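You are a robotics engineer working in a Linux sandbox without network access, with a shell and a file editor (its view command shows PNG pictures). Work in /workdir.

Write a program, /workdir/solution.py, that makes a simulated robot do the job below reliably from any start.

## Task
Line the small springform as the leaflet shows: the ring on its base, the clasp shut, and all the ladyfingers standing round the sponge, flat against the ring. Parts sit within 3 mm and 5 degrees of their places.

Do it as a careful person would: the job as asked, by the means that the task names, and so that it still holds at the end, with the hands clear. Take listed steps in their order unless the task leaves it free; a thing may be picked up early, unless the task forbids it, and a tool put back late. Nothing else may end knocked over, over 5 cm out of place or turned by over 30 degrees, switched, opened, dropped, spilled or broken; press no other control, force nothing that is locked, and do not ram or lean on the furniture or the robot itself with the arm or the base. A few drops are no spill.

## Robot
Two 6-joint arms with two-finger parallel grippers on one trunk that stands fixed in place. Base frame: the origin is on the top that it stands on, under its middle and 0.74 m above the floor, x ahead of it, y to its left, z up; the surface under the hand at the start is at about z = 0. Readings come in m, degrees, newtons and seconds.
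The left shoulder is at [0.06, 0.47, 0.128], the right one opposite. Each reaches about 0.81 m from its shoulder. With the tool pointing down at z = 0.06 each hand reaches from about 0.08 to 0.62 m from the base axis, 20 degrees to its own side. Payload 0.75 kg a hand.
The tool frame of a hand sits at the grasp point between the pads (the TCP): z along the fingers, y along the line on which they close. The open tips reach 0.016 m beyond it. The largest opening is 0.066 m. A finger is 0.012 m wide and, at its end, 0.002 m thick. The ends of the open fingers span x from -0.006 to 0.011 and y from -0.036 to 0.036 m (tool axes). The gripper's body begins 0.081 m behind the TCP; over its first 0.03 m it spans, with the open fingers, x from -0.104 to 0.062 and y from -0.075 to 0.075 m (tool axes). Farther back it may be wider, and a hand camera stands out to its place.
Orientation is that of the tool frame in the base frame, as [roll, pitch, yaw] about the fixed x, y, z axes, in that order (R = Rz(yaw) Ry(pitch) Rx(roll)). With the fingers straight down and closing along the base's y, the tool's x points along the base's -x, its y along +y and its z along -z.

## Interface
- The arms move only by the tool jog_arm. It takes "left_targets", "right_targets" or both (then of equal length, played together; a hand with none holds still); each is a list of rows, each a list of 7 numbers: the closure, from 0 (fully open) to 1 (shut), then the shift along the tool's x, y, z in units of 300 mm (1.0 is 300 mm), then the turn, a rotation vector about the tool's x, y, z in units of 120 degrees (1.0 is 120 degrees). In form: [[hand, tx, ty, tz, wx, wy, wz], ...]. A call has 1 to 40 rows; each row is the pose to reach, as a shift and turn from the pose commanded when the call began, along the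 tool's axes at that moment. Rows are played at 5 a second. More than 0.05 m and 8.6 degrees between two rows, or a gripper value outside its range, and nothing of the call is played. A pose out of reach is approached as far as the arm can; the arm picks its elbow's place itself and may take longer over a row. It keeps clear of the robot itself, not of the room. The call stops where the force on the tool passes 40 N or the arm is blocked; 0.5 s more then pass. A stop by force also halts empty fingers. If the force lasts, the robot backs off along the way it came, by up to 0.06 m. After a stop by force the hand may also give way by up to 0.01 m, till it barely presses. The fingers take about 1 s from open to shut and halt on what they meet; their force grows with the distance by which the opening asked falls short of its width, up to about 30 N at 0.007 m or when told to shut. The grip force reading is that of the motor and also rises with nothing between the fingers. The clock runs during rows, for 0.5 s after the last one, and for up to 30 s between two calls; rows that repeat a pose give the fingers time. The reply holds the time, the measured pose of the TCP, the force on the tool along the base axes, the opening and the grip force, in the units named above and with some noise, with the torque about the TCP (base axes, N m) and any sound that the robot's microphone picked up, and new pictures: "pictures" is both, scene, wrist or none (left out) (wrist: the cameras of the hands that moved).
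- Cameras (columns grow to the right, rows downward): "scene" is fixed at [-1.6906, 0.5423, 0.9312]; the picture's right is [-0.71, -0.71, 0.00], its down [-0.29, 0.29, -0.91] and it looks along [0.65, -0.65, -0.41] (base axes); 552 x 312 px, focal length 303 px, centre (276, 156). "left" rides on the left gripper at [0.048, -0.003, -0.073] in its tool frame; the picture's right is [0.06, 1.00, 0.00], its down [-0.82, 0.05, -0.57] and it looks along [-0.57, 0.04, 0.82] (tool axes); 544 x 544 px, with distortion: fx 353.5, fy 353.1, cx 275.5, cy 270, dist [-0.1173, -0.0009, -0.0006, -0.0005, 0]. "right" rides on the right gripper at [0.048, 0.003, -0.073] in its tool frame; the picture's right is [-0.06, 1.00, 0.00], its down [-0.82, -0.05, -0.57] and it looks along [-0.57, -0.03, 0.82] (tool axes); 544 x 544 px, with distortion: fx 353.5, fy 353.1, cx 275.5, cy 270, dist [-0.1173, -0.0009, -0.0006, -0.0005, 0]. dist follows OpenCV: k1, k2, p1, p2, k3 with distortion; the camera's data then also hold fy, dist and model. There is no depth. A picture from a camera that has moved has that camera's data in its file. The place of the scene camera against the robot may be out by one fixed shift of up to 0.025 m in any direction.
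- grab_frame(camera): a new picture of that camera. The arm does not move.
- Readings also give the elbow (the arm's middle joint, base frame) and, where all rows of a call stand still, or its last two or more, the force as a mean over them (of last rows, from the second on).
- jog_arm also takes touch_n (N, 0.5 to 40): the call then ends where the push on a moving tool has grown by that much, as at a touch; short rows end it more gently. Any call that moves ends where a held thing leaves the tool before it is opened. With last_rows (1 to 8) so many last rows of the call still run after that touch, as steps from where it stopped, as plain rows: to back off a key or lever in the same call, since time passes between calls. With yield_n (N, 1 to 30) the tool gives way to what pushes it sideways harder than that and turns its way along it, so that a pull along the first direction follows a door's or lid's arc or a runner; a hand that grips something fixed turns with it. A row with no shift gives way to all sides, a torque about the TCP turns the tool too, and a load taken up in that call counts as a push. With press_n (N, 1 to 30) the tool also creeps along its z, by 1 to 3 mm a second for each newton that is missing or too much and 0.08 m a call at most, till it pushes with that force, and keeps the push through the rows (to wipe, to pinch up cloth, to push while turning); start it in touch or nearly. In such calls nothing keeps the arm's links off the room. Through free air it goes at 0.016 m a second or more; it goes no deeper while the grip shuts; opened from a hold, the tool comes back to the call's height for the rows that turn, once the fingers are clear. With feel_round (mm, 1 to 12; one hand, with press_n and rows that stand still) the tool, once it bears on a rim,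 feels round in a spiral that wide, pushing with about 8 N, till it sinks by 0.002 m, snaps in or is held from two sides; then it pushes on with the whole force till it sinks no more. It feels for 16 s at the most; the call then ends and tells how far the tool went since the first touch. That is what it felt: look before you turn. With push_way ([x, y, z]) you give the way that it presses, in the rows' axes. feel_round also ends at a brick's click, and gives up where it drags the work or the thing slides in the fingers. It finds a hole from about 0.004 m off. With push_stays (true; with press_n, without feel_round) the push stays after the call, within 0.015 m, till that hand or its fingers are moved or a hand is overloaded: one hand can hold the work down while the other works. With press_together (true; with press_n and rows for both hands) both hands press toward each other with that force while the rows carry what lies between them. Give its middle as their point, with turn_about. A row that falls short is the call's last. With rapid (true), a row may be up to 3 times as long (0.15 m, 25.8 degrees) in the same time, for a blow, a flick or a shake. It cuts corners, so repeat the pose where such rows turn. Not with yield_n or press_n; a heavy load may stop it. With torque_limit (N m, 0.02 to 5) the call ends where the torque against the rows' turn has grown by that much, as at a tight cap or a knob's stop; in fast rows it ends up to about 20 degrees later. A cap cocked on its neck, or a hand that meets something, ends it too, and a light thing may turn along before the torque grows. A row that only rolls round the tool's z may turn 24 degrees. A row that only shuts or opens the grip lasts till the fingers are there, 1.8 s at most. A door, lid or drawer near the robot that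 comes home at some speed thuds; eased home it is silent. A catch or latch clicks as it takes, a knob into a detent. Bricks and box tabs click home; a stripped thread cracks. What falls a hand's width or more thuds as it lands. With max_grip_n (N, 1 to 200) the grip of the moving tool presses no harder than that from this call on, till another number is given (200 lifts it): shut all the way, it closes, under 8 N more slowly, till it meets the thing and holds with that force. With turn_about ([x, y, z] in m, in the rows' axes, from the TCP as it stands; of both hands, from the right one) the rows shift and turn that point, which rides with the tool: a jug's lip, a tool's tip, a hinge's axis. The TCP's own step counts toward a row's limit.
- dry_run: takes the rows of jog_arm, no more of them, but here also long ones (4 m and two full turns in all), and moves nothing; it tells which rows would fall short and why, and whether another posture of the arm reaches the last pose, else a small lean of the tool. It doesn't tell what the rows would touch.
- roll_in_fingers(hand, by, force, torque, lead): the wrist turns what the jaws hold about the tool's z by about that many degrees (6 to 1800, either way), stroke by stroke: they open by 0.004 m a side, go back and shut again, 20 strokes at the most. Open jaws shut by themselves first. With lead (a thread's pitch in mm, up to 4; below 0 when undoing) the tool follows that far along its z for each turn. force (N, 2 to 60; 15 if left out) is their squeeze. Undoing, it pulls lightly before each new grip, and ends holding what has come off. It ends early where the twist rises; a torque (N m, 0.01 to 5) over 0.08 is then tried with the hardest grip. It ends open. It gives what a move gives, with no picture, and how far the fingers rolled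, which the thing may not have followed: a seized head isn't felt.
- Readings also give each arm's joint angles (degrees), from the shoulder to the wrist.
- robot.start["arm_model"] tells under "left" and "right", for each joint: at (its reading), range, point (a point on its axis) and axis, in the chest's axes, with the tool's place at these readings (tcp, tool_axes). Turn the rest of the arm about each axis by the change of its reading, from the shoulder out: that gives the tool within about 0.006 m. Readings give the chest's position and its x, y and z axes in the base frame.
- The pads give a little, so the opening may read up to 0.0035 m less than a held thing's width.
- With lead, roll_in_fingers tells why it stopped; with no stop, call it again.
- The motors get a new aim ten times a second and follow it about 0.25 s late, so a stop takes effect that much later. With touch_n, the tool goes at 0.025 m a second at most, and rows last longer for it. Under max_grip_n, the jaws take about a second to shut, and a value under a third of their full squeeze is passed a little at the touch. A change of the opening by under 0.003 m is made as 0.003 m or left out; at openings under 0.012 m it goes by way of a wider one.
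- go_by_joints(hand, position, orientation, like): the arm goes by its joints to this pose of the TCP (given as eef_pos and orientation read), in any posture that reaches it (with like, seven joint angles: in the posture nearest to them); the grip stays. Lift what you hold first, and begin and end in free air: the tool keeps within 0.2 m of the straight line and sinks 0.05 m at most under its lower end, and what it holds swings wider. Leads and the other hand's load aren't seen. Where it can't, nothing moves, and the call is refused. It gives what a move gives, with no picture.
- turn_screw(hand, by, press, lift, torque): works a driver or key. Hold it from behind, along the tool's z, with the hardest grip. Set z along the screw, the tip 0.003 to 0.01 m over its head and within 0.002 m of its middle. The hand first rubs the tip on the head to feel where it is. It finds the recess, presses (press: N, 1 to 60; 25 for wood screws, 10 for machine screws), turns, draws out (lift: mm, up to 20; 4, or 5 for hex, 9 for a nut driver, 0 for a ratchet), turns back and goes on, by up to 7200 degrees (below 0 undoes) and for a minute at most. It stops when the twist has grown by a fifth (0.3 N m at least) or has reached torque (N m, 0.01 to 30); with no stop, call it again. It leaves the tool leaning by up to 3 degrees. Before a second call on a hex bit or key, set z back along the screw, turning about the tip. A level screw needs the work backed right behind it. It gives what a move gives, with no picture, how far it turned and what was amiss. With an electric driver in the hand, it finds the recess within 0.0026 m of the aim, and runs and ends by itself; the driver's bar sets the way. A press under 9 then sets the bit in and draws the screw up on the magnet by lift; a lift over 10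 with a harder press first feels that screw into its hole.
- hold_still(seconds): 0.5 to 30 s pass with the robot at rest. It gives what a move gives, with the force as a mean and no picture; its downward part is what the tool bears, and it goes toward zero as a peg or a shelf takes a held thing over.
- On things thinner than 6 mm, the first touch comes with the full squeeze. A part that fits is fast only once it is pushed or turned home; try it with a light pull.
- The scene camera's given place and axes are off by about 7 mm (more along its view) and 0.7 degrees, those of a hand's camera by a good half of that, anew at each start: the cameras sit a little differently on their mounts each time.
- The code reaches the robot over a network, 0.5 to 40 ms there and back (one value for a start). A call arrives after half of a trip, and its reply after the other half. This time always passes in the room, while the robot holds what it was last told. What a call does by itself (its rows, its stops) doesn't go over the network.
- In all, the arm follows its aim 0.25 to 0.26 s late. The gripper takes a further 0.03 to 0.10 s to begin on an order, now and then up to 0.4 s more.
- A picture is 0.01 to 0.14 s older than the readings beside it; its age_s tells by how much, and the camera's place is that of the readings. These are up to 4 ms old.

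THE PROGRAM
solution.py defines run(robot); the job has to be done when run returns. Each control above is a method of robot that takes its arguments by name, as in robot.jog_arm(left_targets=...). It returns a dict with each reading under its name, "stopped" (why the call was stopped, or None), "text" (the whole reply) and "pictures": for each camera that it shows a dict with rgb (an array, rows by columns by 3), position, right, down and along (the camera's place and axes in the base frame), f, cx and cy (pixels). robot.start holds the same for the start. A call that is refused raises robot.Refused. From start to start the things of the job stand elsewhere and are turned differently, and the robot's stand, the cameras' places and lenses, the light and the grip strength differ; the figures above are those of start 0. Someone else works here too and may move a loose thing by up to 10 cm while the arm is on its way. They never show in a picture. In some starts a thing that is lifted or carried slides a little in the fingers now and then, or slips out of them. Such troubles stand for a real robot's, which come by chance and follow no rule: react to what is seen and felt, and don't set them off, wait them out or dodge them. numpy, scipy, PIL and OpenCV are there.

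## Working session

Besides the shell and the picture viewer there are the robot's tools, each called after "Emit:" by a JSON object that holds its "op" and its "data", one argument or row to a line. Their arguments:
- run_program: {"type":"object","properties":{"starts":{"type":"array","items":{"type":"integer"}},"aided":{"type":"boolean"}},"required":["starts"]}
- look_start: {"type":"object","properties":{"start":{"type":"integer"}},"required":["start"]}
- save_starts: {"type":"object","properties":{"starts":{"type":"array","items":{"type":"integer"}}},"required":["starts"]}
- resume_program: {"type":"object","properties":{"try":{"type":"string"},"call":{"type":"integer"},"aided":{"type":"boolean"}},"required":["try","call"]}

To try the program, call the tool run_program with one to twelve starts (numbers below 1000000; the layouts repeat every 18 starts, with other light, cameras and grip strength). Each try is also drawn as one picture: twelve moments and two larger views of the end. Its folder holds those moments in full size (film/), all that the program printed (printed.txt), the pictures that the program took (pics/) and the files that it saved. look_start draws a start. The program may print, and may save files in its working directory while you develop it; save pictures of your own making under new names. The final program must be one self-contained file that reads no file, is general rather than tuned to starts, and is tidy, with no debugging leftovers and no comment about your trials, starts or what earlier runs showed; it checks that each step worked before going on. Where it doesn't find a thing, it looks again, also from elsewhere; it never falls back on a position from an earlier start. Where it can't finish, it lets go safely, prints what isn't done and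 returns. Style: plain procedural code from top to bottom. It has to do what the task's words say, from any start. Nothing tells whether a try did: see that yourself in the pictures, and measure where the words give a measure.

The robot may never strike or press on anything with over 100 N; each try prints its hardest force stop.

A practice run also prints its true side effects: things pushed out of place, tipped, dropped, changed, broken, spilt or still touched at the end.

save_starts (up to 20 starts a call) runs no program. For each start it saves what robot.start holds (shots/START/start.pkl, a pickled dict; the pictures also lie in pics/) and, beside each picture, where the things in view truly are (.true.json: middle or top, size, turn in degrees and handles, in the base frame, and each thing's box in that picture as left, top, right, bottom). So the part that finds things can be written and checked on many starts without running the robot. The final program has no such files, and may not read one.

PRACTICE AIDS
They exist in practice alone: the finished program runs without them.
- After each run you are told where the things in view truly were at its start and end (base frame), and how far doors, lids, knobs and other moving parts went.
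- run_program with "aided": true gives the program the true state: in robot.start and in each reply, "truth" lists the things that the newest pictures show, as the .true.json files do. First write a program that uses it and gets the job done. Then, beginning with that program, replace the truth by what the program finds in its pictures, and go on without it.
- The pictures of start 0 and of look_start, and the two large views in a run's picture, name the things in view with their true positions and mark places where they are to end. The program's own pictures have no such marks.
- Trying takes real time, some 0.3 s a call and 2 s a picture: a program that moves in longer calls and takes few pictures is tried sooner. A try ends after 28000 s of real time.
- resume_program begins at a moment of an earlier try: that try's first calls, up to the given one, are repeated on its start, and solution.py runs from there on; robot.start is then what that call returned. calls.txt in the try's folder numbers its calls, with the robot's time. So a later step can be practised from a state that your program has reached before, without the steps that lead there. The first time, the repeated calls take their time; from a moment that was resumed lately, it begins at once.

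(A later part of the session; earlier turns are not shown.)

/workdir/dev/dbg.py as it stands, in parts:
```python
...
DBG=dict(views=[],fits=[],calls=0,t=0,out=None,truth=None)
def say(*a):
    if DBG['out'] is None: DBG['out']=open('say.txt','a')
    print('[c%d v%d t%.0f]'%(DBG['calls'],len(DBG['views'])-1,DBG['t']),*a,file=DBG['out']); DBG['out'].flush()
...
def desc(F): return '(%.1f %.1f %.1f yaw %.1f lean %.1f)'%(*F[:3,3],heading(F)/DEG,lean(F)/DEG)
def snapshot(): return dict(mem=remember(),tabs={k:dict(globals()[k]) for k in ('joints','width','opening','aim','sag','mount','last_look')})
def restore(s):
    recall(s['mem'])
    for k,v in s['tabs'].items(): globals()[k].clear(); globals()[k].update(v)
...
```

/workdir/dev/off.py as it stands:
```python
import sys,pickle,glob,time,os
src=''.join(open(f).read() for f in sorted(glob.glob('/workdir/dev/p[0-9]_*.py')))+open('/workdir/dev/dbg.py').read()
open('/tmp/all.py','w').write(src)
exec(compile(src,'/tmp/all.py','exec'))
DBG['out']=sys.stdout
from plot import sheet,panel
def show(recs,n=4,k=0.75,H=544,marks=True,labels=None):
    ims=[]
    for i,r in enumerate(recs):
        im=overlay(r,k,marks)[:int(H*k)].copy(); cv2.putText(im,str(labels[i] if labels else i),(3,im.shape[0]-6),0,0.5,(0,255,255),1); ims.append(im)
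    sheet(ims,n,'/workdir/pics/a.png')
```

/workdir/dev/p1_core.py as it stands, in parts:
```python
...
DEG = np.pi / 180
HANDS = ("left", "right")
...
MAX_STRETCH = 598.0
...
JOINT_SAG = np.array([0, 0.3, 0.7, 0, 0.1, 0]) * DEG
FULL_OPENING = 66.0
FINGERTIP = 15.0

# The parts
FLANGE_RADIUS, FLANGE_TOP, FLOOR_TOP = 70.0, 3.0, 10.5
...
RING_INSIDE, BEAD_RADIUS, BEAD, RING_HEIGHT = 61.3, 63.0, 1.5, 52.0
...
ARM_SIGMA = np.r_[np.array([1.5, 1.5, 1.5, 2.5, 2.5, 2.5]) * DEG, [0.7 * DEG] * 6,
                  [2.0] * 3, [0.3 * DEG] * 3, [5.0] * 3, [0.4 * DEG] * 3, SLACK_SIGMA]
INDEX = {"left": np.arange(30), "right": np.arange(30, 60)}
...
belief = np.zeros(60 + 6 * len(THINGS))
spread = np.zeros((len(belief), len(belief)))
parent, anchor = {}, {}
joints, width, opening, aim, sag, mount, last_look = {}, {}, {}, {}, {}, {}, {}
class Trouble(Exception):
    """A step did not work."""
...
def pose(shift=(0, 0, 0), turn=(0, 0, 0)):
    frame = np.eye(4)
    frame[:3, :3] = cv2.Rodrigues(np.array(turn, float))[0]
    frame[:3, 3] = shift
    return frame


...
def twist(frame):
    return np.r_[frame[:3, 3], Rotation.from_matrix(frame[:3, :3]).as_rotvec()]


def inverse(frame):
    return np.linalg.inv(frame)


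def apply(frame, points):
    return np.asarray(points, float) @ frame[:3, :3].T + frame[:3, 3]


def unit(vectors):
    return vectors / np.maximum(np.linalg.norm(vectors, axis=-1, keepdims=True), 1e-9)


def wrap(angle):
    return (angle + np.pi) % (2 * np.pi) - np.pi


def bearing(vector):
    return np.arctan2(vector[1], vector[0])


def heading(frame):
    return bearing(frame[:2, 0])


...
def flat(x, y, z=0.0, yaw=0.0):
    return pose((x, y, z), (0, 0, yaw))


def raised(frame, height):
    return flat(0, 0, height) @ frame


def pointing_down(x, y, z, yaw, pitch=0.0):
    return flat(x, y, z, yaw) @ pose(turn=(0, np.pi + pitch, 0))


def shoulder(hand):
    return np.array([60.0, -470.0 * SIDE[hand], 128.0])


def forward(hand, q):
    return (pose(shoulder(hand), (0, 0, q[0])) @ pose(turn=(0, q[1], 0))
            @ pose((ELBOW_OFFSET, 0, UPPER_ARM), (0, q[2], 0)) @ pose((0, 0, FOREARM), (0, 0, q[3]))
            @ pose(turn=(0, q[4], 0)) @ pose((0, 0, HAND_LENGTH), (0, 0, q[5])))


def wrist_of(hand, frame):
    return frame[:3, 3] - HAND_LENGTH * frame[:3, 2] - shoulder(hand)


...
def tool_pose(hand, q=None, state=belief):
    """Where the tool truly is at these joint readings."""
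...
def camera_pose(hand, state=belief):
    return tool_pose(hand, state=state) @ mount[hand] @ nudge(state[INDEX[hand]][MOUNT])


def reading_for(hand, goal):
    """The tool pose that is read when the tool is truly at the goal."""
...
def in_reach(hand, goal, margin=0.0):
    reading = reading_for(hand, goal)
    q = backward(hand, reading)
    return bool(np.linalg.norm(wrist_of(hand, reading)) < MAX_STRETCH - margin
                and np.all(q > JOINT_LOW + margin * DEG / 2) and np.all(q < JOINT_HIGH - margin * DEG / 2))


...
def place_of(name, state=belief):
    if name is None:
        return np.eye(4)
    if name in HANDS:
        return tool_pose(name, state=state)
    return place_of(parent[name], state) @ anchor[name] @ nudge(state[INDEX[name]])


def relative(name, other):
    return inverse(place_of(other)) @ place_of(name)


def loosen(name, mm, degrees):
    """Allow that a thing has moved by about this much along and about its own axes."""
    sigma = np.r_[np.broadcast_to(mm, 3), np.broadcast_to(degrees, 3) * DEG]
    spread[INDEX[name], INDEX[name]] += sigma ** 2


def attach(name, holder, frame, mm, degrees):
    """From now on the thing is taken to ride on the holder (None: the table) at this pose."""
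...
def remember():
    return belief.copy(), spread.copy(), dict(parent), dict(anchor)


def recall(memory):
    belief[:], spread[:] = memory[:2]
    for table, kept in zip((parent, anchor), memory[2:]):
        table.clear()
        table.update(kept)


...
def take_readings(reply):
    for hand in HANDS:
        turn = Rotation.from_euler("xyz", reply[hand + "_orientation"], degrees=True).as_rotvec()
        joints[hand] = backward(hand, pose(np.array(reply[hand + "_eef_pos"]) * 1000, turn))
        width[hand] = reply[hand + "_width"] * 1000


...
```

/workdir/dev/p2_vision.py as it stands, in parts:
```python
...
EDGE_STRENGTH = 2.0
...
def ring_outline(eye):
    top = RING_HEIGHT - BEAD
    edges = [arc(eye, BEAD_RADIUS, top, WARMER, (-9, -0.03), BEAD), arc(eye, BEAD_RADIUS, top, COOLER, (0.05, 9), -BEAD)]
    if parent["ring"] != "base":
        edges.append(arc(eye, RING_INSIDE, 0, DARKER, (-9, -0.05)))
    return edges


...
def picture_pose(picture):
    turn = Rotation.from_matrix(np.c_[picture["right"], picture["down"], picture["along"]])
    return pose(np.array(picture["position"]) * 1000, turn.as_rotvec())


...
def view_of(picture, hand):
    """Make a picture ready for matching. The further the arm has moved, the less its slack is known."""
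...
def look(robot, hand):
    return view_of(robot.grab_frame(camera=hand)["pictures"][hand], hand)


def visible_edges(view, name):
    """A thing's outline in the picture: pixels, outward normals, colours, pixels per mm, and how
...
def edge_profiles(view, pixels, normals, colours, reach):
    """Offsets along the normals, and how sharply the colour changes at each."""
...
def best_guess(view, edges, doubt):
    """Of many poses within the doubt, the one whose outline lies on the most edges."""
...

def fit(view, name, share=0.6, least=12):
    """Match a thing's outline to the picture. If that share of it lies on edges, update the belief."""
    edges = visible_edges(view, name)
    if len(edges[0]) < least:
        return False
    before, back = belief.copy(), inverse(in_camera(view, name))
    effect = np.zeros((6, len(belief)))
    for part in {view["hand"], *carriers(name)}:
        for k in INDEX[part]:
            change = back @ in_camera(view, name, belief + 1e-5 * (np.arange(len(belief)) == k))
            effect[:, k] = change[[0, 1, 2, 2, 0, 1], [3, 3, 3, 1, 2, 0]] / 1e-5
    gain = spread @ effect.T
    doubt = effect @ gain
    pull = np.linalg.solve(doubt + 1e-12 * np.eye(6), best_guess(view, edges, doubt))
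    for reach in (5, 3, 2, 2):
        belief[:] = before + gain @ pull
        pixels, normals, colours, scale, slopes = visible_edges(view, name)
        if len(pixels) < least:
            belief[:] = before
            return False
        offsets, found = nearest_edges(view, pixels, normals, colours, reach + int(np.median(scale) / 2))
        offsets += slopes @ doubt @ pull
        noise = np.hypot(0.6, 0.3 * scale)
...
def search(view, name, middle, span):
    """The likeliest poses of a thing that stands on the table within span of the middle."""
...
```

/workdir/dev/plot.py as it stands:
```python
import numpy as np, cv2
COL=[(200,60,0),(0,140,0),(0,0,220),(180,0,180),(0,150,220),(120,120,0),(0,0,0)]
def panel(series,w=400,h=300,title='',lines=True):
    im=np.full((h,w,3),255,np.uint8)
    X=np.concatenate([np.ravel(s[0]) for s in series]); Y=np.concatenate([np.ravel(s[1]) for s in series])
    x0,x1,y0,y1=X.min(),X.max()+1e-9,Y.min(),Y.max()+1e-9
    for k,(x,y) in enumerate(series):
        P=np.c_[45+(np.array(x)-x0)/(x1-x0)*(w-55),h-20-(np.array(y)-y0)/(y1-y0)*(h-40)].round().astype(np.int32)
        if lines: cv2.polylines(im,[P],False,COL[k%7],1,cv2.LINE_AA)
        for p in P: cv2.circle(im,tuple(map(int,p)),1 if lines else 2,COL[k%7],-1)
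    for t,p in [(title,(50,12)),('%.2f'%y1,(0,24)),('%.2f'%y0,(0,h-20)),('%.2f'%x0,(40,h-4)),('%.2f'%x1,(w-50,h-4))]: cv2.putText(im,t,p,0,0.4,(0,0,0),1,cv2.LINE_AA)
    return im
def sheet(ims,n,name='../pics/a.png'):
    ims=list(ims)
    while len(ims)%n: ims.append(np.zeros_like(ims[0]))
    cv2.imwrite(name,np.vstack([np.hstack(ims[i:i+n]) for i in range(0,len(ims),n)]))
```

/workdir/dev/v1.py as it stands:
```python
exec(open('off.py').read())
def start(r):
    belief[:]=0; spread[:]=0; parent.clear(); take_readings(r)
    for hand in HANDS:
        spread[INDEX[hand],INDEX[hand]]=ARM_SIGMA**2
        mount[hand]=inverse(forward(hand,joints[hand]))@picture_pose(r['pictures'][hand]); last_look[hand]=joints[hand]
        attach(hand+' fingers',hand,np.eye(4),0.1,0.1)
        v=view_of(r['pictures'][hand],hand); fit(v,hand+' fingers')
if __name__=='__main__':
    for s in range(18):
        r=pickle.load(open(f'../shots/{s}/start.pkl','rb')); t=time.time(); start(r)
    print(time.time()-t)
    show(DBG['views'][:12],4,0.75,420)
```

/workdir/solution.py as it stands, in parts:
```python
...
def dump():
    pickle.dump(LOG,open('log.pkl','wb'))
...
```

View /workdir/pics/a.png

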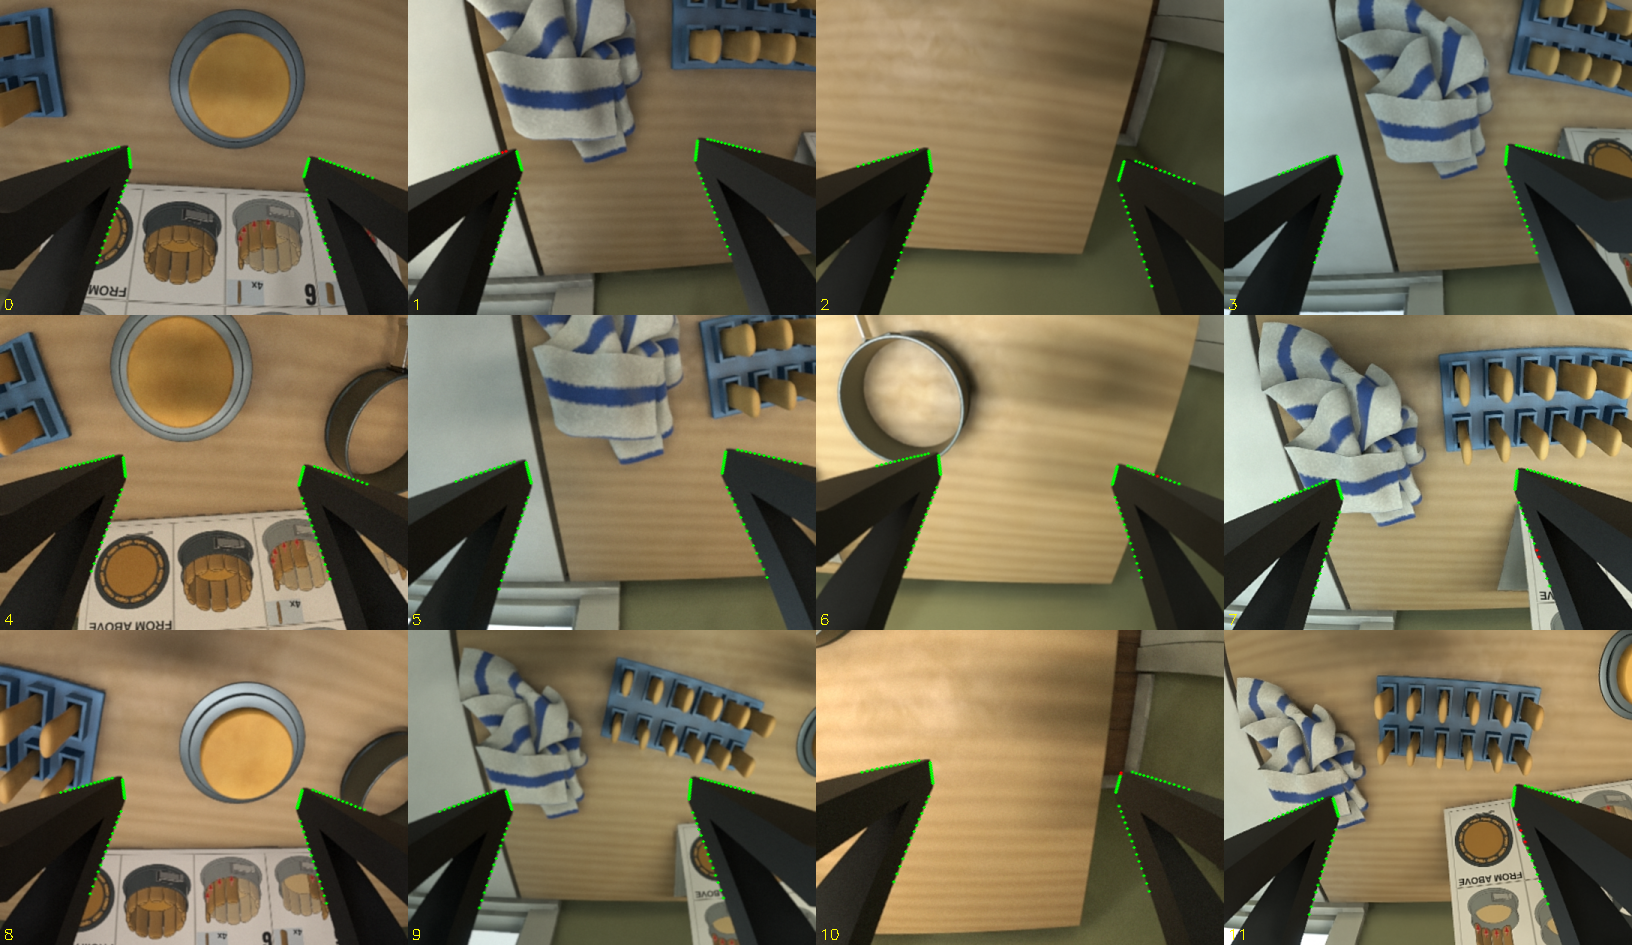

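```bash
cd /workdir/dev; python3 - <<'E'
s=open('p2_vision.py').read()
s=s.replace("def fit(view, name, share=0.6, least=12):","def fit(view, name, share=0.6, least=12, guess=True):")
s=s.replace("best_guess(view, edges, doubt))\n","best_guess(view, edges, doubt * guess))\n")
s=s.replace('if parent["ring"] != "base":','if parent.get("ring") != "base":')
s+='''def sweep(view, name, turned, angles):
    """The turn of one thing about its z at which the named outline lies on the most edges."""
    kept, scores = anchor[turned], []
    for angle in angles:
        anchor[turned] = kept @ flat(0, 0, 0, angle)
        edges = visible_edges(view, name)
        strength = edge_profiles(view, *edges[:3], 1)[1].max(1) if len(edges[0]) else 0
        scores.append(np.sum(strength / (strength + 4 * EDGE_STRENGTH)))
    anchor[turned] = kept
    return angles[np.argmax(scores)]


def lever_pose(angle):
    """The lever on the ring when it stands open by this angle."""
    return flat(*CLASP_PIVOT, np.pi + angle)


def find_in(view, name, middle, span):
    """Find the base, the ring or the rack anew in this picture."""
    memory = remember()
    for frame in search(view, name, middle, span):
        attach(name, None, frame, (40, 40, 0.2), (0.05, 0.05, 10))
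        if fit(view, name, least=60, guess=False):
            return True
        recall(memory)
    return False


def find_open_lever(view):
    attach("ring", parent["ring"], relative("ring", parent["ring"]), (20, 20, 0.2), (0.05, 0.05, 10))
    attach("lever", "ring", lever_pose(90 * DEG), 0.1, (0.1, 0.1, 1.5))
    anchor["ring"] = anchor["ring"] @ flat(0, 0, 0, sweep(view, "lever", "ring", np.arange(0, 360, 0.75) * DEG))
    return fit(view, "ring", guess=False) and fit(view, "lever", guess=False)


'''
open('p2_vision.py','w').write(s)
E
cat > v2.py <<'E'
exec(open('v1.py').read().split("if __name__")[0])
L=pickle.load(open(f'../runs/{sys.argv[1]}/log.pkl','rb')); start(L[0])
for r in L[1:30]:
    if not r.get('pictures') or r['tag'] not in ('base','ring','rack'): continue
    take_readings(r); h,p=list(r['pictures'].items())[0]; v=view_of(p,h); n=r['tag']; t=time.time()
    if n not in parent or not fit(v,n):
        find_in(v,n,camera_pose(h)[:2,3],150)
        if n=='ring': find_open_lever(v)
        if n=='rack':
            for b,s in zip(BISCUITS,SOCKETS): attach(b,'rack',flat(*s,52,np.pi/2),0.5,0.5)
        print('took',time.time()-t,[(x['centre'],x['yaw']) for x in r['truth'] if n in x['name']])
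    elif n=='ring': fit(v,'lever')
    elif n=='rack' and len(sys.argv)>2:
        for b in BISCUITS[::5]: fit(v,b)
for h in HANDS: print(belief[INDEX[h]]/ARM_SIGMA)
show(DBG['views'][2:],6,0.6,400)
E
python3 v2.py 004_start0 1
```

```text
[c0 v0 t0]   fit left fingers OK n84 q1.00 chi0 d (1.1 2.8 -1.0 | -0.1 -0.1 -0.0) (0.0 0.0 -0.0 | -0.0 -0.0 0.0) left
[c0 v1 t0]   fit right fingers OK n84 q0.98 chi1 d (2.7 -2.6 0.3 | 0.0 0.2 -0.1) (0.0 -0.0 0.0 | -0.0 0.0 -0.0) right
[c0 v2 t0]   fit base OK n240 q1.00 chi0 d (-0.0 1.1 -2.0 | 1.6 -0.5 0.3) (343.3 86.5 0.0 yaw -0.0 lean 0.0) 
took 0.05917477607727051 [([0.344, 0.09, 0.015], -75.0)]
[c0 v3 t0]   fit base OK n223 q1.00 chi2 d (0.4 0.1 0.6 | -0.0 -0.0 0.7) (342.5 87.2 -0.0 yaw -0.0 lean 0.0) 
[c0 v4 t0]   fit base FAIL n181 q0.07 chi26 d (-0.0 0.0 0.0 | 0.0 -0.0 -0.0) (342.5 87.2 -0.0 yaw -0.0 lean 0.0) 
[c0 v4 t0]   fit base OK n174 q0.98 chi5 d (7.1 2.5 0.1 | 1.0 -0.8 -0.9) (374.2 123.5 -0.0 yaw -0.0 lean 0.0) 
took 0.07129096984863281 [([0.377, 0.13, 0.015], -75.0)]
[c0 v5 t0]   fit base OK n150 q0.95 chi8 d (4.5 -0.7 4.0 | -0.6 -0.9 0.1) (374.1 127.0 -0.0 yaw -0.0 lean 0.0) 
[c0 v6 t0]   fit base OK n183 q1.00 chi6 d (2.3 -1.1 0.6 | 0.1 -0.0 -0.0) (376.3 124.0 -0.0 yaw 0.0 lean 0.0) 
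[c0 v7 t0]   fit base OK n135 q1.00 chi9 d (0.0 -2.3 0.0 | -0.0 0.0 -0.3) (379.0 124.2 0.0 yaw 0.1 lean 0.0) 
[c0 v8 t0]   fit base OK n224 q0.96 chi3 d (-1.3 0.8 -0.0 | 0.2 0.1 0.3) (377.9 123.1 0.0 yaw 0.1 lean 0.0) 
[c0 v9 t0]   fit base OK n191 q1.00 chi4 d (-0.6 -1.0 -0.0 | -0.2 -0.1 -0.3) (379.5 124.4 -0.0 yaw 0.1 lean 0.0) 
[c0 v10 t0]   fit base OK n228 q1.00 chi3 d (0.2 1.0 -0.2 | 0.1 0.1 0.2) (378.5 123.2 -0.0 yaw 0.1 lean 0.0) 
[c0 v11 t0]   fit ring OK n240 q0.74 chi4 d (-0.6 -0.4 2.2 | 0.1 0.2 -0.0) (312.2 408.8 0.0 yaw -0.0 lean 0.0) 
[c0 v11 t0]   fit ring OK n240 q0.75 chi0 d (-0.0 -0.0 0.1 | -0.1 0.0 -0.0) (312.3 408.8 0.1 yaw -69.0 lean 0.0) 
[c0 v11 t0]   fit lever OK n24 q0.96 chi0 d (-0.0 0.1 0.0 | -0.0 -0.0 -0.9) (12.0 -68.5 28.0 yaw -91.0 lean 0.0) ring
took 0.4490995407104492 [([0.309, 0.411, 0.026], -70.0)]
[c0 v12 t0]   fit ring OK n240 q0.76 chi1 d (-0.0 0.6 0.3 | -0.0 0.0 -0.0) (312.6 409.2 0.1 yaw -68.9 lean 0.0) 
[c0 v12 t0]   fit lever unseen 10
[c0 v13 t0]   fit ring OK n172 q0.99 chi6 d (-0.9 -1.7 -0.1 | -0.5 0.2 0.0) (311.6 410.1 0.1 yaw -68.9 lean 0.0) 
[c0 v13 t0]   fit lever OK n24 q1.00 chi0 d (0.0 -0.2 -0.0 | 0.0 0.0 -0.1) (12.0 -68.5 28.0 yaw -90.9 lean 0.0) ring
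[c0 v14 t0]   fit ring OK n139 q0.91 chi9 d (1.8 -1.4 -1.0 | -0.5 -0.5 -0.0) (311.5 410.4 0.1 yaw -68.9 lean 0.1) 
[c0 v14 t0]   fit lever OK n24 q0.75 chi1 d (0.0 -0.1 -0.0 | 0.0 0.0 0.3) (12.0 -68.5 28.0 yaw -90.5 lean 0.0) ring
[c0 v15 t0]   fit ring OK n240 q0.83 chi5 d (1.1 0.3 0.1 | 0.0 0.1 -0.0) (311.7 410.5 0.1 yaw -69.0 lean 0.1) 
[c0 v15 t0]   fit lever OK n24 q0.96 chi0 d (-0.0 0.1 0.0 | -0.0 -0.0 0.0) (12.0 -68.5 28.0 yaw -90.6 lean 0.0) ring
[c0 v16 t0]   fit ring OK n237 q0.86 chi8 d (1.8 0.0 0.3 | 0.1 -0.1 0.0) (311.9 410.4 0.1 yaw -69.0 lean 0.1) 
[c0 v16 t0]   fit lever OK n24 q0.96 chi0 d (0.0 -0.0 0.0 | 0.0 -0.0 0.0) (12.0 -68.5 28.0 yaw -90.5 lean 0.0) ring
[c0 v17 t0]   fit ring OK n240 q0.78 chi1 d (0.2 0.3 0.3 | -0.0 -0.0 -0.0) (312.0 410.4 0.1 yaw -69.0 lean 0.1) 
[c0 v17 t0]   fit lever OK n24 q0.96 chi2 d (-0.0 0.3 -0.0 | -0.0 0.0 0.1) (12.0 -68.5 28.0 yaw -90.6 lean 0.0) ring
[c0 v18 t0]   fit ring OK n206 q0.82 chi7 d (-0.8 -1.4 -0.0 | -0.1 -0.1 0.0) (311.9 410.1 0.1 yaw -68.9 lean 0.1) 
[c0 v18 t0]   fit lever unseen 11
[c0 v19 t0]   fit ring OK n214 q0.85 chi5 d (0.2 -1.2 0.3 | 0.0 -0.1 0.0) (311.8 409.7 0.1 yaw -69.0 lean 0.1) 
[c0 v19 t0]   fit lever OK n24 q1.00 chi1 d (-0.0 0.2 -0.0 | -0.0 0.0 0.1) (12.0 -68.5 28.0 yaw -90.7 lean 0.0) ring
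[c0 v20 t0]   fit ring OK n186 q0.90 chi1 d (-0.7 -0.5 -0.1 | -0.2 0.1 0.0) (311.7 409.7 0.1 yaw -69.0 lean 0.1) 
[c0 v20 t0]   fit lever OK n24 q0.96 chi0 d (0.0 0.0 0.0 | 0.0 -0.0 -0.0) (12.0 -68.5 28.0 yaw -90.7 lean 0.0) ring
[c0 v21 t0]   fit rack OK n162 q0.79 chi1 d (-0.5 0.6 -3.9 | 0.6 -1.6 -0.4) (329.6 -200.2 -0.0 yaw -90.0 lean 0.0) 
took 1.474452257156372 [([0.328, -0.205, 0.015], -90.0)]
[c0 v22 t0]   fit rack OK n79 q1.00 chi1 d (0.1 -0.8 0.1 | 0.5 -0.1 0.2) (326.1 -199.4 0.0 yaw -90.3 lean 0.0) 
[c0 v22 t0]   fit ladyfinger 1 OK n39 q0.95 chi1 d (-0.4 -0.1 -0.4 | 0.1 -0.3 -0.0) (-89.9 -28.2 51.8 yaw 90.0 lean 0.2) rack
[c0 v22 t0]   fit ladyfinger 6 OK n40 q0.90 chi0 d (-0.1 0.1 -0.1 | 0.0 -0.1 0.0) (89.9 -28.1 52.0 yaw 90.0 lean 0.0) rack
[c0 v22 t0]   fit ladyfinger 11 OK n35 q0.97 chi0 d (-0.3 -0.0 -0.0 | -0.0 -0.1 -0.0) (54.0 27.7 52.0 yaw 90.0 lean 0.0) rack
[c0 v23 t0]   fit rack OK n70 q0.93 chi1 d (-1.2 1.1 0.9 | 0.2 0.3 0.1) (322.7 -199.1 -0.0 yaw -89.7 lean 0.0) 
[c0 v23 t0]   fit ladyfinger 1 OK n46 q0.98 chi7 d (0.1 1.6 -1.6 | 0.1 0.1 -0.3) (-90.5 -28.3 51.3 yaw 89.9 lean 0.8) rack
[c0 v23 t0]   fit ladyfinger 6 OK n35 q1.00 chi19 d (-0.3 -2.1 -1.0 | 0.1 -0.3 -0.0) (90.9 -28.2 51.3 yaw 89.8 lean 0.4) rack
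[c0 v23 t0]   fit ladyfinger 11 OK n50 q0.92 chi4 d (0.2 -0.4 -1.0 | -0.1 0.0 -0.1) (54.4 27.8 51.3 yaw 89.9 lean 0.2) rack
[c0 v24 t0]   fit rack OK n56 q1.00 chi12 d (1.3 3.4 -3.5 | 0.9 -0.6 -0.4) (321.8 -196.4 0.0 yaw -89.3 lean 0.0) 
[c0 v24 t0]   fit ladyfinger 1 OK n22 q1.00 chi4 d (-0.4 -0.1 1.0 | 0.1 -0.1 0.0) (-91.0 -28.5 51.1 yaw 90.0 lean 0.7) rack
[c0 v24 t0]   fit ladyfinger 6 OK n64 q1.00 chi2 d (0.0 -0.1 0.6 | -0.1 0.3 -0.1) (90.9 -28.4 51.4 yaw 89.7 lean 0.4) rack
[c0 v24 t0]   fit ladyfinger 11 OK n50 q0.98 chi1 d (0.1 -0.1 -0.0 | 0.0 0.1 0.1) (54.5 27.8 51.4 yaw 90.1 lean 0.1) rack
[c0 v25 t0]   fit rack OK n15 q1.00 chi1 d (0.8 0.9 -0.4 | 0.1 -0.2 -0.0) (322.6 -198.3 -0.0 yaw -89.5 lean 0.0) 
[c0 v25 t0]   fit ladyfinger 1 OK n20 q0.95 chi3 d (0.4 0.2 0.5 | 0.0 0.1 -0.1) (-90.9 -28.6 51.2 yaw 90.0 lean 0.7) rack
[c0 v25 t0]   fit ladyfinger 6 OK n33 q1.00 chi1 d (0.3 0.2 -0.0 | -0.1 0.1 0.1) (90.9 -28.5 51.3 yaw 89.7 lean 0.4) rack
[c0 v25 t0]   fit ladyfinger 11 OK n47 q1.00 chi1 d (-0.1 0.2 0.0 | -0.0 -0.0 0.0) (54.5 27.8 51.5 yaw 90.1 lean 0.1) rack
[c0 v26 t0]   fit rack OK n65 q1.00 chi2 d (-0.9 -0.5 0.5 | -0.0 0.2 0.1) (325.1 -200.8 0.0 yaw -89.9 lean 0.0) 
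[c0 v26 t0]   fit ladyfinger 1 OK n39 q1.00 chi0 d (0.1 0.1 0.0 | 0.0 -0.0 -0.0) (-91.0 -28.5 51.2 yaw 90.0 lean 0.8) rack
[c0 v26 t0]   fit ladyfinger 6 unseen 0
[c0 v26 t0]   fit ladyfinger 11 OK n30 q1.00 chi0 d (-0.1 0.0 0.0 | 0.0 -0.0 0.1) (54.5 27.8 51.5 yaw 90.1 lean 0.1) rack
[c0 v27 t0]   fit rack OK n84 q1.00 chi1 d (-0.6 -0.0 0.3 | 0.1 0.1 0.0) (325.6 -201.2 0.0 yaw -90.0 lean 0.0) 
[c0 v27 t0]   fit ladyfinger 1 unseen 5
[c0 v27 t0]   fit ladyfinger 6 OK n38 q0.97 chi0 d (0.0 0.1 -0.0 | -0.0 0.0 -0.0) (90.9 -28.4 51.2 yaw 89.6 lean 0.4) rack
[c0 v27 t0]   fit ladyfinger 11 OK n30 q1.00 chi0 d (-0.0 -0.1 0.0 | 0.1 -0.1 -0.0) (54.5 27.8 51.5 yaw 90.1 lean 0.1) rack
[c0 v28 t0]   fit rack OK n75 q1.00 chi2 d (0.7 -0.6 0.3 | -0.1 -0.1 -0.1) (325.6 -201.3 0.0 yaw -90.0 lean 0.0) 
[c0 v28 t0]   fit ladyfinger 1 OK n14 q0.93 chi1 d (0.2 -0.0 0.1 | 0.0 0.1 -0.1) (-91.0 -28.4 51.2 yaw 89.9 lean 0.8) rack
[c0 v28 t0]   fit ladyfinger 6 unseen 5
[c0 v28 t0]   fit ladyfinger 11 OK n36 q1.00 chi1 d (-0.0 0.2 -0.0 | -0.0 -0.0 0.0) (54.4 27.8 51.4 yaw 90.2 lean 0.1) rack
[c0 v29 t0]   fit rack OK n73 q1.00 chi1 d (-0.2 -0.7 0.1 | -0.1 0.0 0.0) (327.1 -202.9 0.0 yaw -90.3 lean 0.0) 
[c0 v29 t0]   fit ladyfinger 1 unseen 0
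[c0 v29 t0]   fit ladyfinger 6 OK n38 q0.95 chi2 d (0.1 -0.3 0.0 | 0.0 0.1 0.0) (90.9 -28.4 51.2 yaw 89.6 lean 0.4) rack
[c0 v29 t0]   fit ladyfinger 11 OK n39 q0.97 chi0 d (-0.0 0.1 0.0 | -0.0 -0.0 0.0) (54.5 27.9 51.3 yaw 90.2 lean 0.0) rack
[c0 v30 t0]   fit rack OK n92 q1.00 chi1 d (-0.1 -0.4 0.3 | -0.1 0.0 0.0) (327.0 -202.7 0.0 yaw -90.3 lean 0.0) 
[c0 v30 t0]   fit ladyfinger 1 OK n33 q0.88 chi2 d (0.2 -0.2 0.1 | 0.1 0.1 -0.1) (-91.0 -28.4 51.2 yaw 89.8 lean 0.8) rack
[c0 v30 t0]   fit ladyfinger 6 OK n34 q1.00 chi3 d (0.2 0.2 -0.2 | -0.1 0.0 0.0) (90.9 -28.3 51.1 yaw 89.6 lean 0.4) rack
[c0 v30 t0]   fit ladyfinger 11 OK n34 q1.00 chi0 d (-0.0 0.0 -0.0 | 0.0 -0.0 0.0) (54.4 27.9 51.3 yaw 90.2 lean 0.0) rack
[ 0.28 -0.27 -0.06 -0.43 -0.23 -0.03 -0.07 -0.1  -0.01  0.17  0.07  0.46 -0.01 -0.   -0.05 -0.21  1.43  0.05 -0.58  0.05  0.26  0.22 -0.46 -0.47 -0.06 -0.57  0.07  0.26 -0.96  0.13]
[-1.02 -0.26 -0.04  0.97  0.27 -0.23 -0.18  0.07 -0.09 -0.18  1.01 -0.05  0.01 -0.01 -0.08 -0.47  0.66 -0.21  0.5   0.34  0.24 -0.96  0.39  0.32  0.44 -0.15  0.09  0.02 -1.03  0.14]
```

View /workdir/pics/a.png

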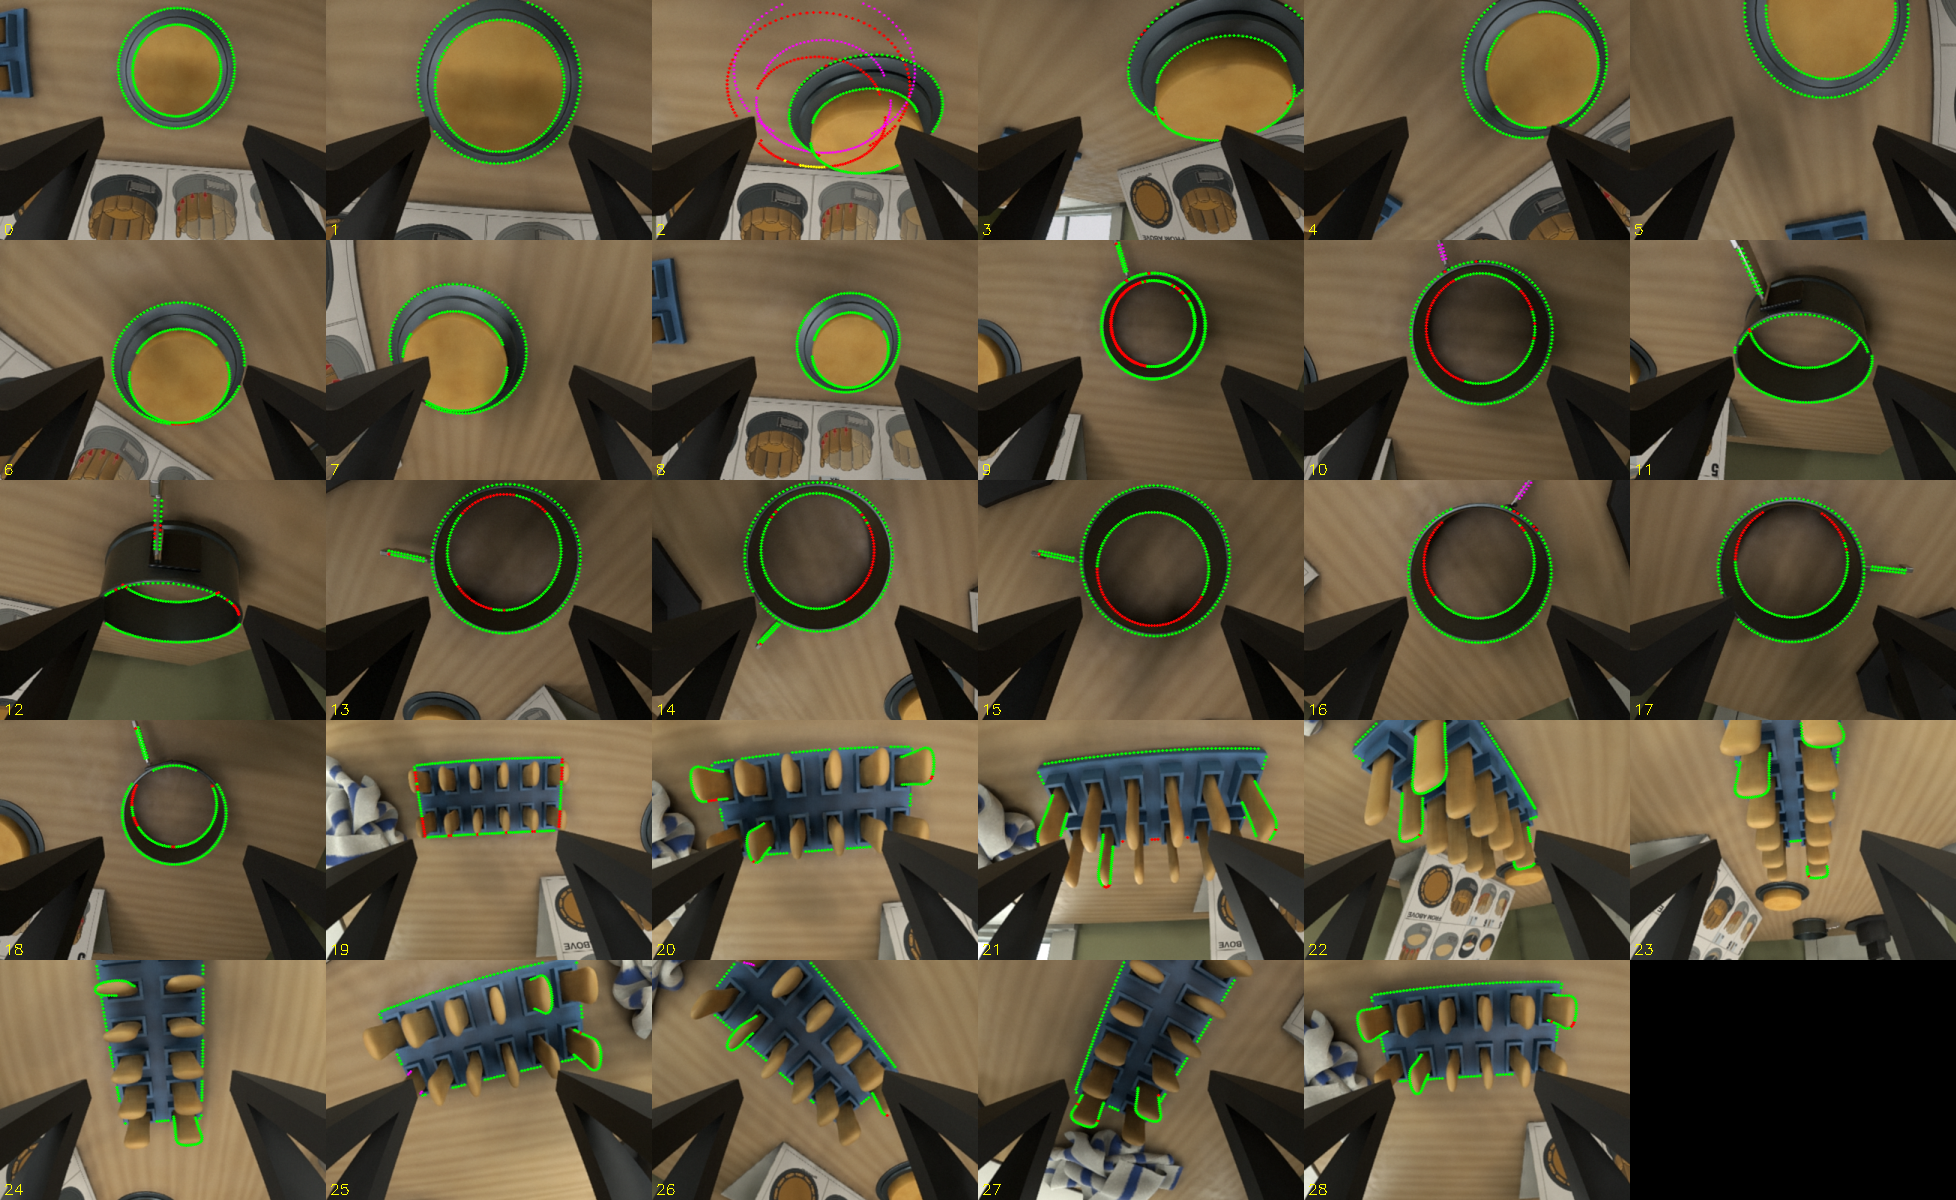

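```bash
cd /workdir/dev; cat > p3_find.py <<'E'
# ---------------------------------------------------------------- looking round

def begin(robot):
    """Take the first readings, and learn from the fingers how the cameras sit."""
    belief[:], spread[:] = 0, 0
    parent.clear()
    take_readings(robot.start)
    for hand in HANDS:
        picture = robot.start["pictures"][hand]
        spread[INDEX[hand], INDEX[hand]] = ARM_SIGMA ** 2
        mount[hand] = inverse(forward(hand, joints[hand])) @ picture_pose(picture)
        last_look[hand], opening[hand], sag[hand] = joints[hand], FULL_OPENING, JOINT_SAG
        aim[hand] = forward(hand, joints[hand] - JOINT_SAG)
        attach(hand + " fingers", hand, np.eye(4), 0.1, 0.1)
        fit(view_of(picture, hand), hand + " fingers")


def spot(name):
    return place_of(name)[:3, 3]


def travel(robot, hand, goal, height=CRUISING_HEIGHT):
    """Go to a pose by way of a height that clears everything on the table."""
    here = tool_pose(hand)
    if here[2, 3] < height - 5:
        move(robot, hand, within_reach(hand, raised(here, height - here[2, 3])), rest=0)
    if goal[2, 3] < height - 5:
        move(robot, hand, within_reach(hand, raised(goal, height - goal[2, 3])), rest=0)
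    move(robot, hand, goal)


def within_reach(hand, goal):
    """The goal, drawn toward the shoulder if it is too far off."""
    back = flat(*(5 * unit(shoulder(hand)[:2] - goal[:2, 3])))
    for _ in range(20):
        if np.linalg.norm(wrist_of(hand, reading_for(hand, goal))) > MAX_STRETCH - 2:
            goal = back @ goal
    return goal


def viewpoint(hand, point, distance, yaw=None):
    """A tool pose from which the camera sees the point, from as nearly above as the arm allows."""
    outward = bearing(point - shoulder(hand))
    for pitch in np.arange(-12, 50, 6) * DEG:
        for turn in (outward if yaw is None else yaw, outward):
            frame = pointing_down(0, 0, 0, turn, pitch)
            frame[:3, 3] = point - apply(frame @ mount[hand], distance * unit(np.array([0, -0.42, 1])))
            if in_reach(hand, frame, 8):
                return frame
    raise Trouble("the %s camera cannot be brought over %s" % (hand, np.round(point)))


def find(robot, hand, name, places):
    """Look for a thing on the table, from above one place after another."""
    for x, y in places:
        travel(robot, hand, viewpoint(hand, np.array([x, y, 0]), 360))
        if find_in(look(robot, hand), name, (x, y), 200):
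            return
    raise Trouble("the %s was not found" % name)


E
python3 - <<'E'
s=open('p1_core.py').read()
s=s.replace("FINGERTIP = 15.0\n","FINGERTIP, PAD_MIDDLE = 15.0, 4.0\nCRUISING_HEIGHT = 140.0\n")
open('p1_core.py','w').write(s)
E
cat > har.py <<'E'

class Spy:
    def __init__(s,r): s.r=r; s.start=r.start; s.Refused=r.Refused; s.calls=[]; DBG['truth']=r.start.get('truth')
    def __getattr__(s,n):
        def f(**k):
            s.calls.append(dict(n=n,k=k,snap=snapshot(),no=DBG['calls']+1))
            r=getattr(s.r,n)(**k); DBG['calls']+=1; DBG['t']=r.get('time',DBG['t'])
            if r.get('truth'): DBG['truth']=r['truth']
            s.calls[-1]['r']={a:b for a,b in r.items() if a!='pictures'}
            if n!='grab_frame':
                DBG['last']=r
                x=[l for l in r['text'].split('\n') if not l.startswith(('time','left_','right_','chest')) and 'joints allow' not in l]
                if x or r['stopped']: say('!!',r['stopped'],x)
            return r
        return f
_move=move
def move(robot,hand,goal,*a,**k):
    try: _move(robot,hand,goal,*a,**k)
    finally:
        T=tool_pose(hand); tip=k.get('tip',(0,0,FINGERTIP)); r=DBG.get('last',robot.start)
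        say('move',hand,goal[:3,3].round(1),'yaw %.0f'%(wrap(heading(goal)+np.pi)/DEG),'err',(apply(T,tip)-apply(goal,tip)).round(1),(twist(T@inverse(goal))[3:]/DEG).round(1),'F',r[hand+'_ft_force'],'w %.1f'%width[hand])
_grip=grip
def grip(robot,hand,*a,**k):
    _grip(robot,hand,*a,**k); r=DBG['last']; say('grip',hand,a,k,'w %.1f'%width[hand],'f',r[hand+'_finger_force'],'F',r[hand+'_ft_force'])
def tell(*names):
    for t in DBG['truth'] or []:
        if any(n in t['name'] for n in names): say('   TRUTH',{k:v for k,v in t.items() if k not in ('size',)})
_print=print
def print(*a,**k):
    if 'file' not in k: say('PRINT',*a)
    _print(*a,**k)
_run=globals().get('run')
def run(robot):
    spy=Spy(robot)
    try:
        if 'SNAP' in globals():
            import base64,zlib; restore(_pk.loads(zlib.decompress(base64.b64decode(SNAP)))); take_readings(robot.start) if robot.start.get('left_eef_pos') else 0; DBG['calls']=SNAPNO
        globals().get('experiment',_run)(spy)
    except Exception: say(_tb.format_exc()); _print(_tb.format_exc()[-600:])
    spy.calls.append(dict(n='end',snap=snapshot(),no=DBG['calls']+1))
    for rec in DBG['views']:
        rec['picture']=dict(rec['picture'],rgb=cv2.imencode('.png',rec['picture']['rgb'])[1])
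    import gzip
    with gzip.open('log.pkz','wb',1) as f: _pk.dump(dict(views=DBG['views'],calls=spy.calls),f)
E
cat > mk.py <<'E'
"""mk.py [exp.py|-|final] [run call]"""
import sys,glob,pickle,gzip,base64,zlib
src=''.join(open(f).read() for f in sorted(glob.glob('/workdir/dev/p[0-9]_*.py')))
a=sys.argv[1:]
if a[:1]==['final']: src=src.rstrip()+'\n'
else:
    src+=open('/workdir/dev/dbg.py').read()+open('/workdir/dev/har.py').read()
    if a and a[0]!='-': src+=open(a[0]).read()
    if len(a)>1:
        L=pickle.load(gzip.open(glob.glob(f'/workdir/runs/{a[1]}*')[0]+'/log.pkz')); c=[c for c in L['calls'] if c['no']==int(a[2])+1][0]
        src+='\nSNAPNO=%s\nSNAP=%r\n'%(a[2],base64.b64encode(zlib.compress(pickle.dumps(c['snap']))))
compile(src,'s','exec'); open('/workdir/solution.py','w').write(src)
E
cat >> off.py <<'E'
def load(run):
    import gzip
    L=pickle.load(gzip.open(glob.glob(f'/workdir/runs/{run}*')[0]+'/log.pkz'))
    for v in L['views']: v['picture']['rgb']=cv2.imdecode(v['picture']['rgb'],1)
    return L
E
cat > sv.py <<'E'
"""sv.py run ncols scale height [indices a-b] [nomarks]"""
exec(open('/workdir/dev/off.py').read())
V=load(sys.argv[1])['views']; I=[]
for a in sys.argv[5:]:
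    if a[0].isdigit(): a=list(map(int,a.split('-'))); I+=range(a[0],min(a[-1]+1,len(V)))
I=I or range(len(V))
show([V[i] for i in I],int(sys.argv[2]),float(sys.argv[3]),int(sys.argv[4]),'nomarks' not in sys.argv,list(I))
E
cat > x1.py <<'E'

def wall_grip(azimuth, z, flip, radius=RING_INSIDE+0.7):
    return flat(0,0,0,azimuth) @ pointing_down(radius,0,z,flip*np.pi/2) @ pose((-PAD_MIDDLE,0,0))
def experiment(robot):
    h='left'; begin(robot)
    find(robot,h,'base',[(300,80)]); tell('base')
    travel(robot,h,viewpoint(h,spot('base'),220,0)); fit(look(robot,h),'base')
    find(robot,h,'ring',[(300,320)])
    travel(robot,h,viewpoint(h,spot('ring'),270,-80*DEG)); v=look(robot,h); fit(v,'ring') or find_in(v,'ring',spot('ring'),130); find_open_lever(v); tell('ring')
    G=wall_grip(-10*DEG,44,1)
    for z in (90,50,30):
        g=raised(place_of('ring')@G,z); (travel if z==90 else move)(robot,h,g); v=look(robot,h); fit(v,'ring'); fit(v,'lever')
    grip(robot,h,24); v=look(robot,h); fit(v,'left fingers'); fit(v,'ring')
    move(robot,h,place_of('ring')@G,10); fit(look(robot,h),'ring')
    grip(robot,h,0); table=place_of('ring')
    attach('ring',h,relative('ring',h),2,2); fit(look(robot,h),'ring'); tell('ring')
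    move(robot,h,raised(tool_pose(h),60),12); loosen('ring',2,2); fit(look(robot,h),'ring'); tell('ring')
    yaw=bearing(shoulder(h)-spot('base'))+50*DEG
    for z in (60,40,25,14,6,0,-2):
        move(robot,h,flat(*spot('base')[:2],FLANGE_TOP+z,yaw)@inverse(relative('ring',h)),20 if z==60 else 8,tip=relative('ring',h)[:3,3])
        v=look(robot,h); loosen('ring',.3,.3); fit(v,'ring'); fit(v,'base') or find_in(v,'base',spot('base'),130); tell('ring','base'); say('ring in base',desc(relative('ring','base')))
    grip(robot,h,20); attach('ring','base',relative('ring','base'),2,2)
    move(robot,h,raised(tool_pose(h),60),12); v=look(robot,h); fit(v,'base'); fit(v,'ring')
    travel(robot,h,viewpoint(h,spot('base'),270,yaw)); v=look(robot,h); fit(v,'base'); fit(v,'ring'); fit(v,'lever'); tell('ring','base','clasp')
E
python3 mk.py x1.py
```

```text
(no output)
```

Emit:
{"op": "run_program", "data": {
  "starts": [4],
  "aided": true
}}

```text
start 4: the program ran to its end; ended at 40 s after 43 calls; force stops 0; side effects: none; picture: runs/007_start4/film.png
truly, at the start (base frame, m): small pan base middle [0.341, 0.056, 0.015], turned -155.0 degrees; small pan ring middle [0.353, 0.253, 0.026], turned -116.0 degrees; ladyfinger middle [0.327, -0.301, 0.052], turned 166.0 degrees; ladyfinger middle [0.335, -0.266, 0.052], turned 166.0 degrees; ladyfinger middle [0.344, -0.231, 0.052], turned 166.0 degrees; ladyfinger middle [0.352, -0.196, 0.052], turned 166.0 degrees; ladyfinger middle [0.361, -0.161, 0.052], turned 166.0 degrees; ladyfinger middle [0.37, -0.126, 0.052], turned 166.0 degrees; ladyfinger middle [0.272, -0.288, 0.052], turned 166.0 degrees; ladyfinger middle [0.281, -0.253, 0.052], turned 166.0 degrees; ladyfinger middle [0.289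, -0.218, 0.052], turned 166.0 degrees; ladyfinger middle [0.298, -0.183, 0.052], turned 166.0 degrees; ladyfinger middle [0.307, -0.148, 0.052], turned 166.0 degrees; ladyfinger middle [0.315, -0.113, 0.052], turned 166.0 degrees; biscuit rack middle [0.321, -0.207, 0.015], turned -104.0 degrees; springform leaflet middle [0.585, 0.025, 0.133], turned -85.0 degrees
truly, at the end (base frame, m): small pan base middle [0.341, 0.056, 0.015], turned -155.0 degrees; small pan ring middle [0.341, 0.057, 0.029], turned 174.0 degrees; ladyfinger middle [0.327, -0.301, 0.052], turned 166.0 degrees; ladyfinger middle [0.335, -0.266, 0.052], turned 166.0 degrees; ladyfinger middle [0.344, -0.231, 0.052], turned 166.0 degrees; ladyfinger middle [0.352, -0.196, 0.052], turned 166.0 degrees; ladyfinger middle [0.361, -0.161, 0.052], turned 166.0 degrees; ladyfinger middle [0.37, -0.126, 0.052], turned 166.0 degrees; ladyfinger middle [0.272, -0.288, 0.052], turned 166.0 degrees; ladyfinger middle [0.281, -0.253, 0.052], turned 166.0 degrees; ladyfinger middle [0.289, -0.218, 0.052], turned 166.0 degrees; ladyfinger middle [0.298, -0.183, 0.052], turned 166.0 degrees; ladyfinger middle [0.307, -0.148, 0.052], turned 166.0 degrees; ladyfinger middle [0.315, -0.113, 0.052], turned 166.0 degrees; small pan clasp middle [0.337, 0.151, 0.031], turned to 90.0 degrees (shut 0.0, open 90.0); springform leaflet middle [0.585, 0.025, 0.133], turned -85.0 degrees
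truly, parts that move: small pan clasp turns from 0 (shut) to 90 (open) degrees: 90 at the start, 90 to 90 on the way, 90 at the end
```

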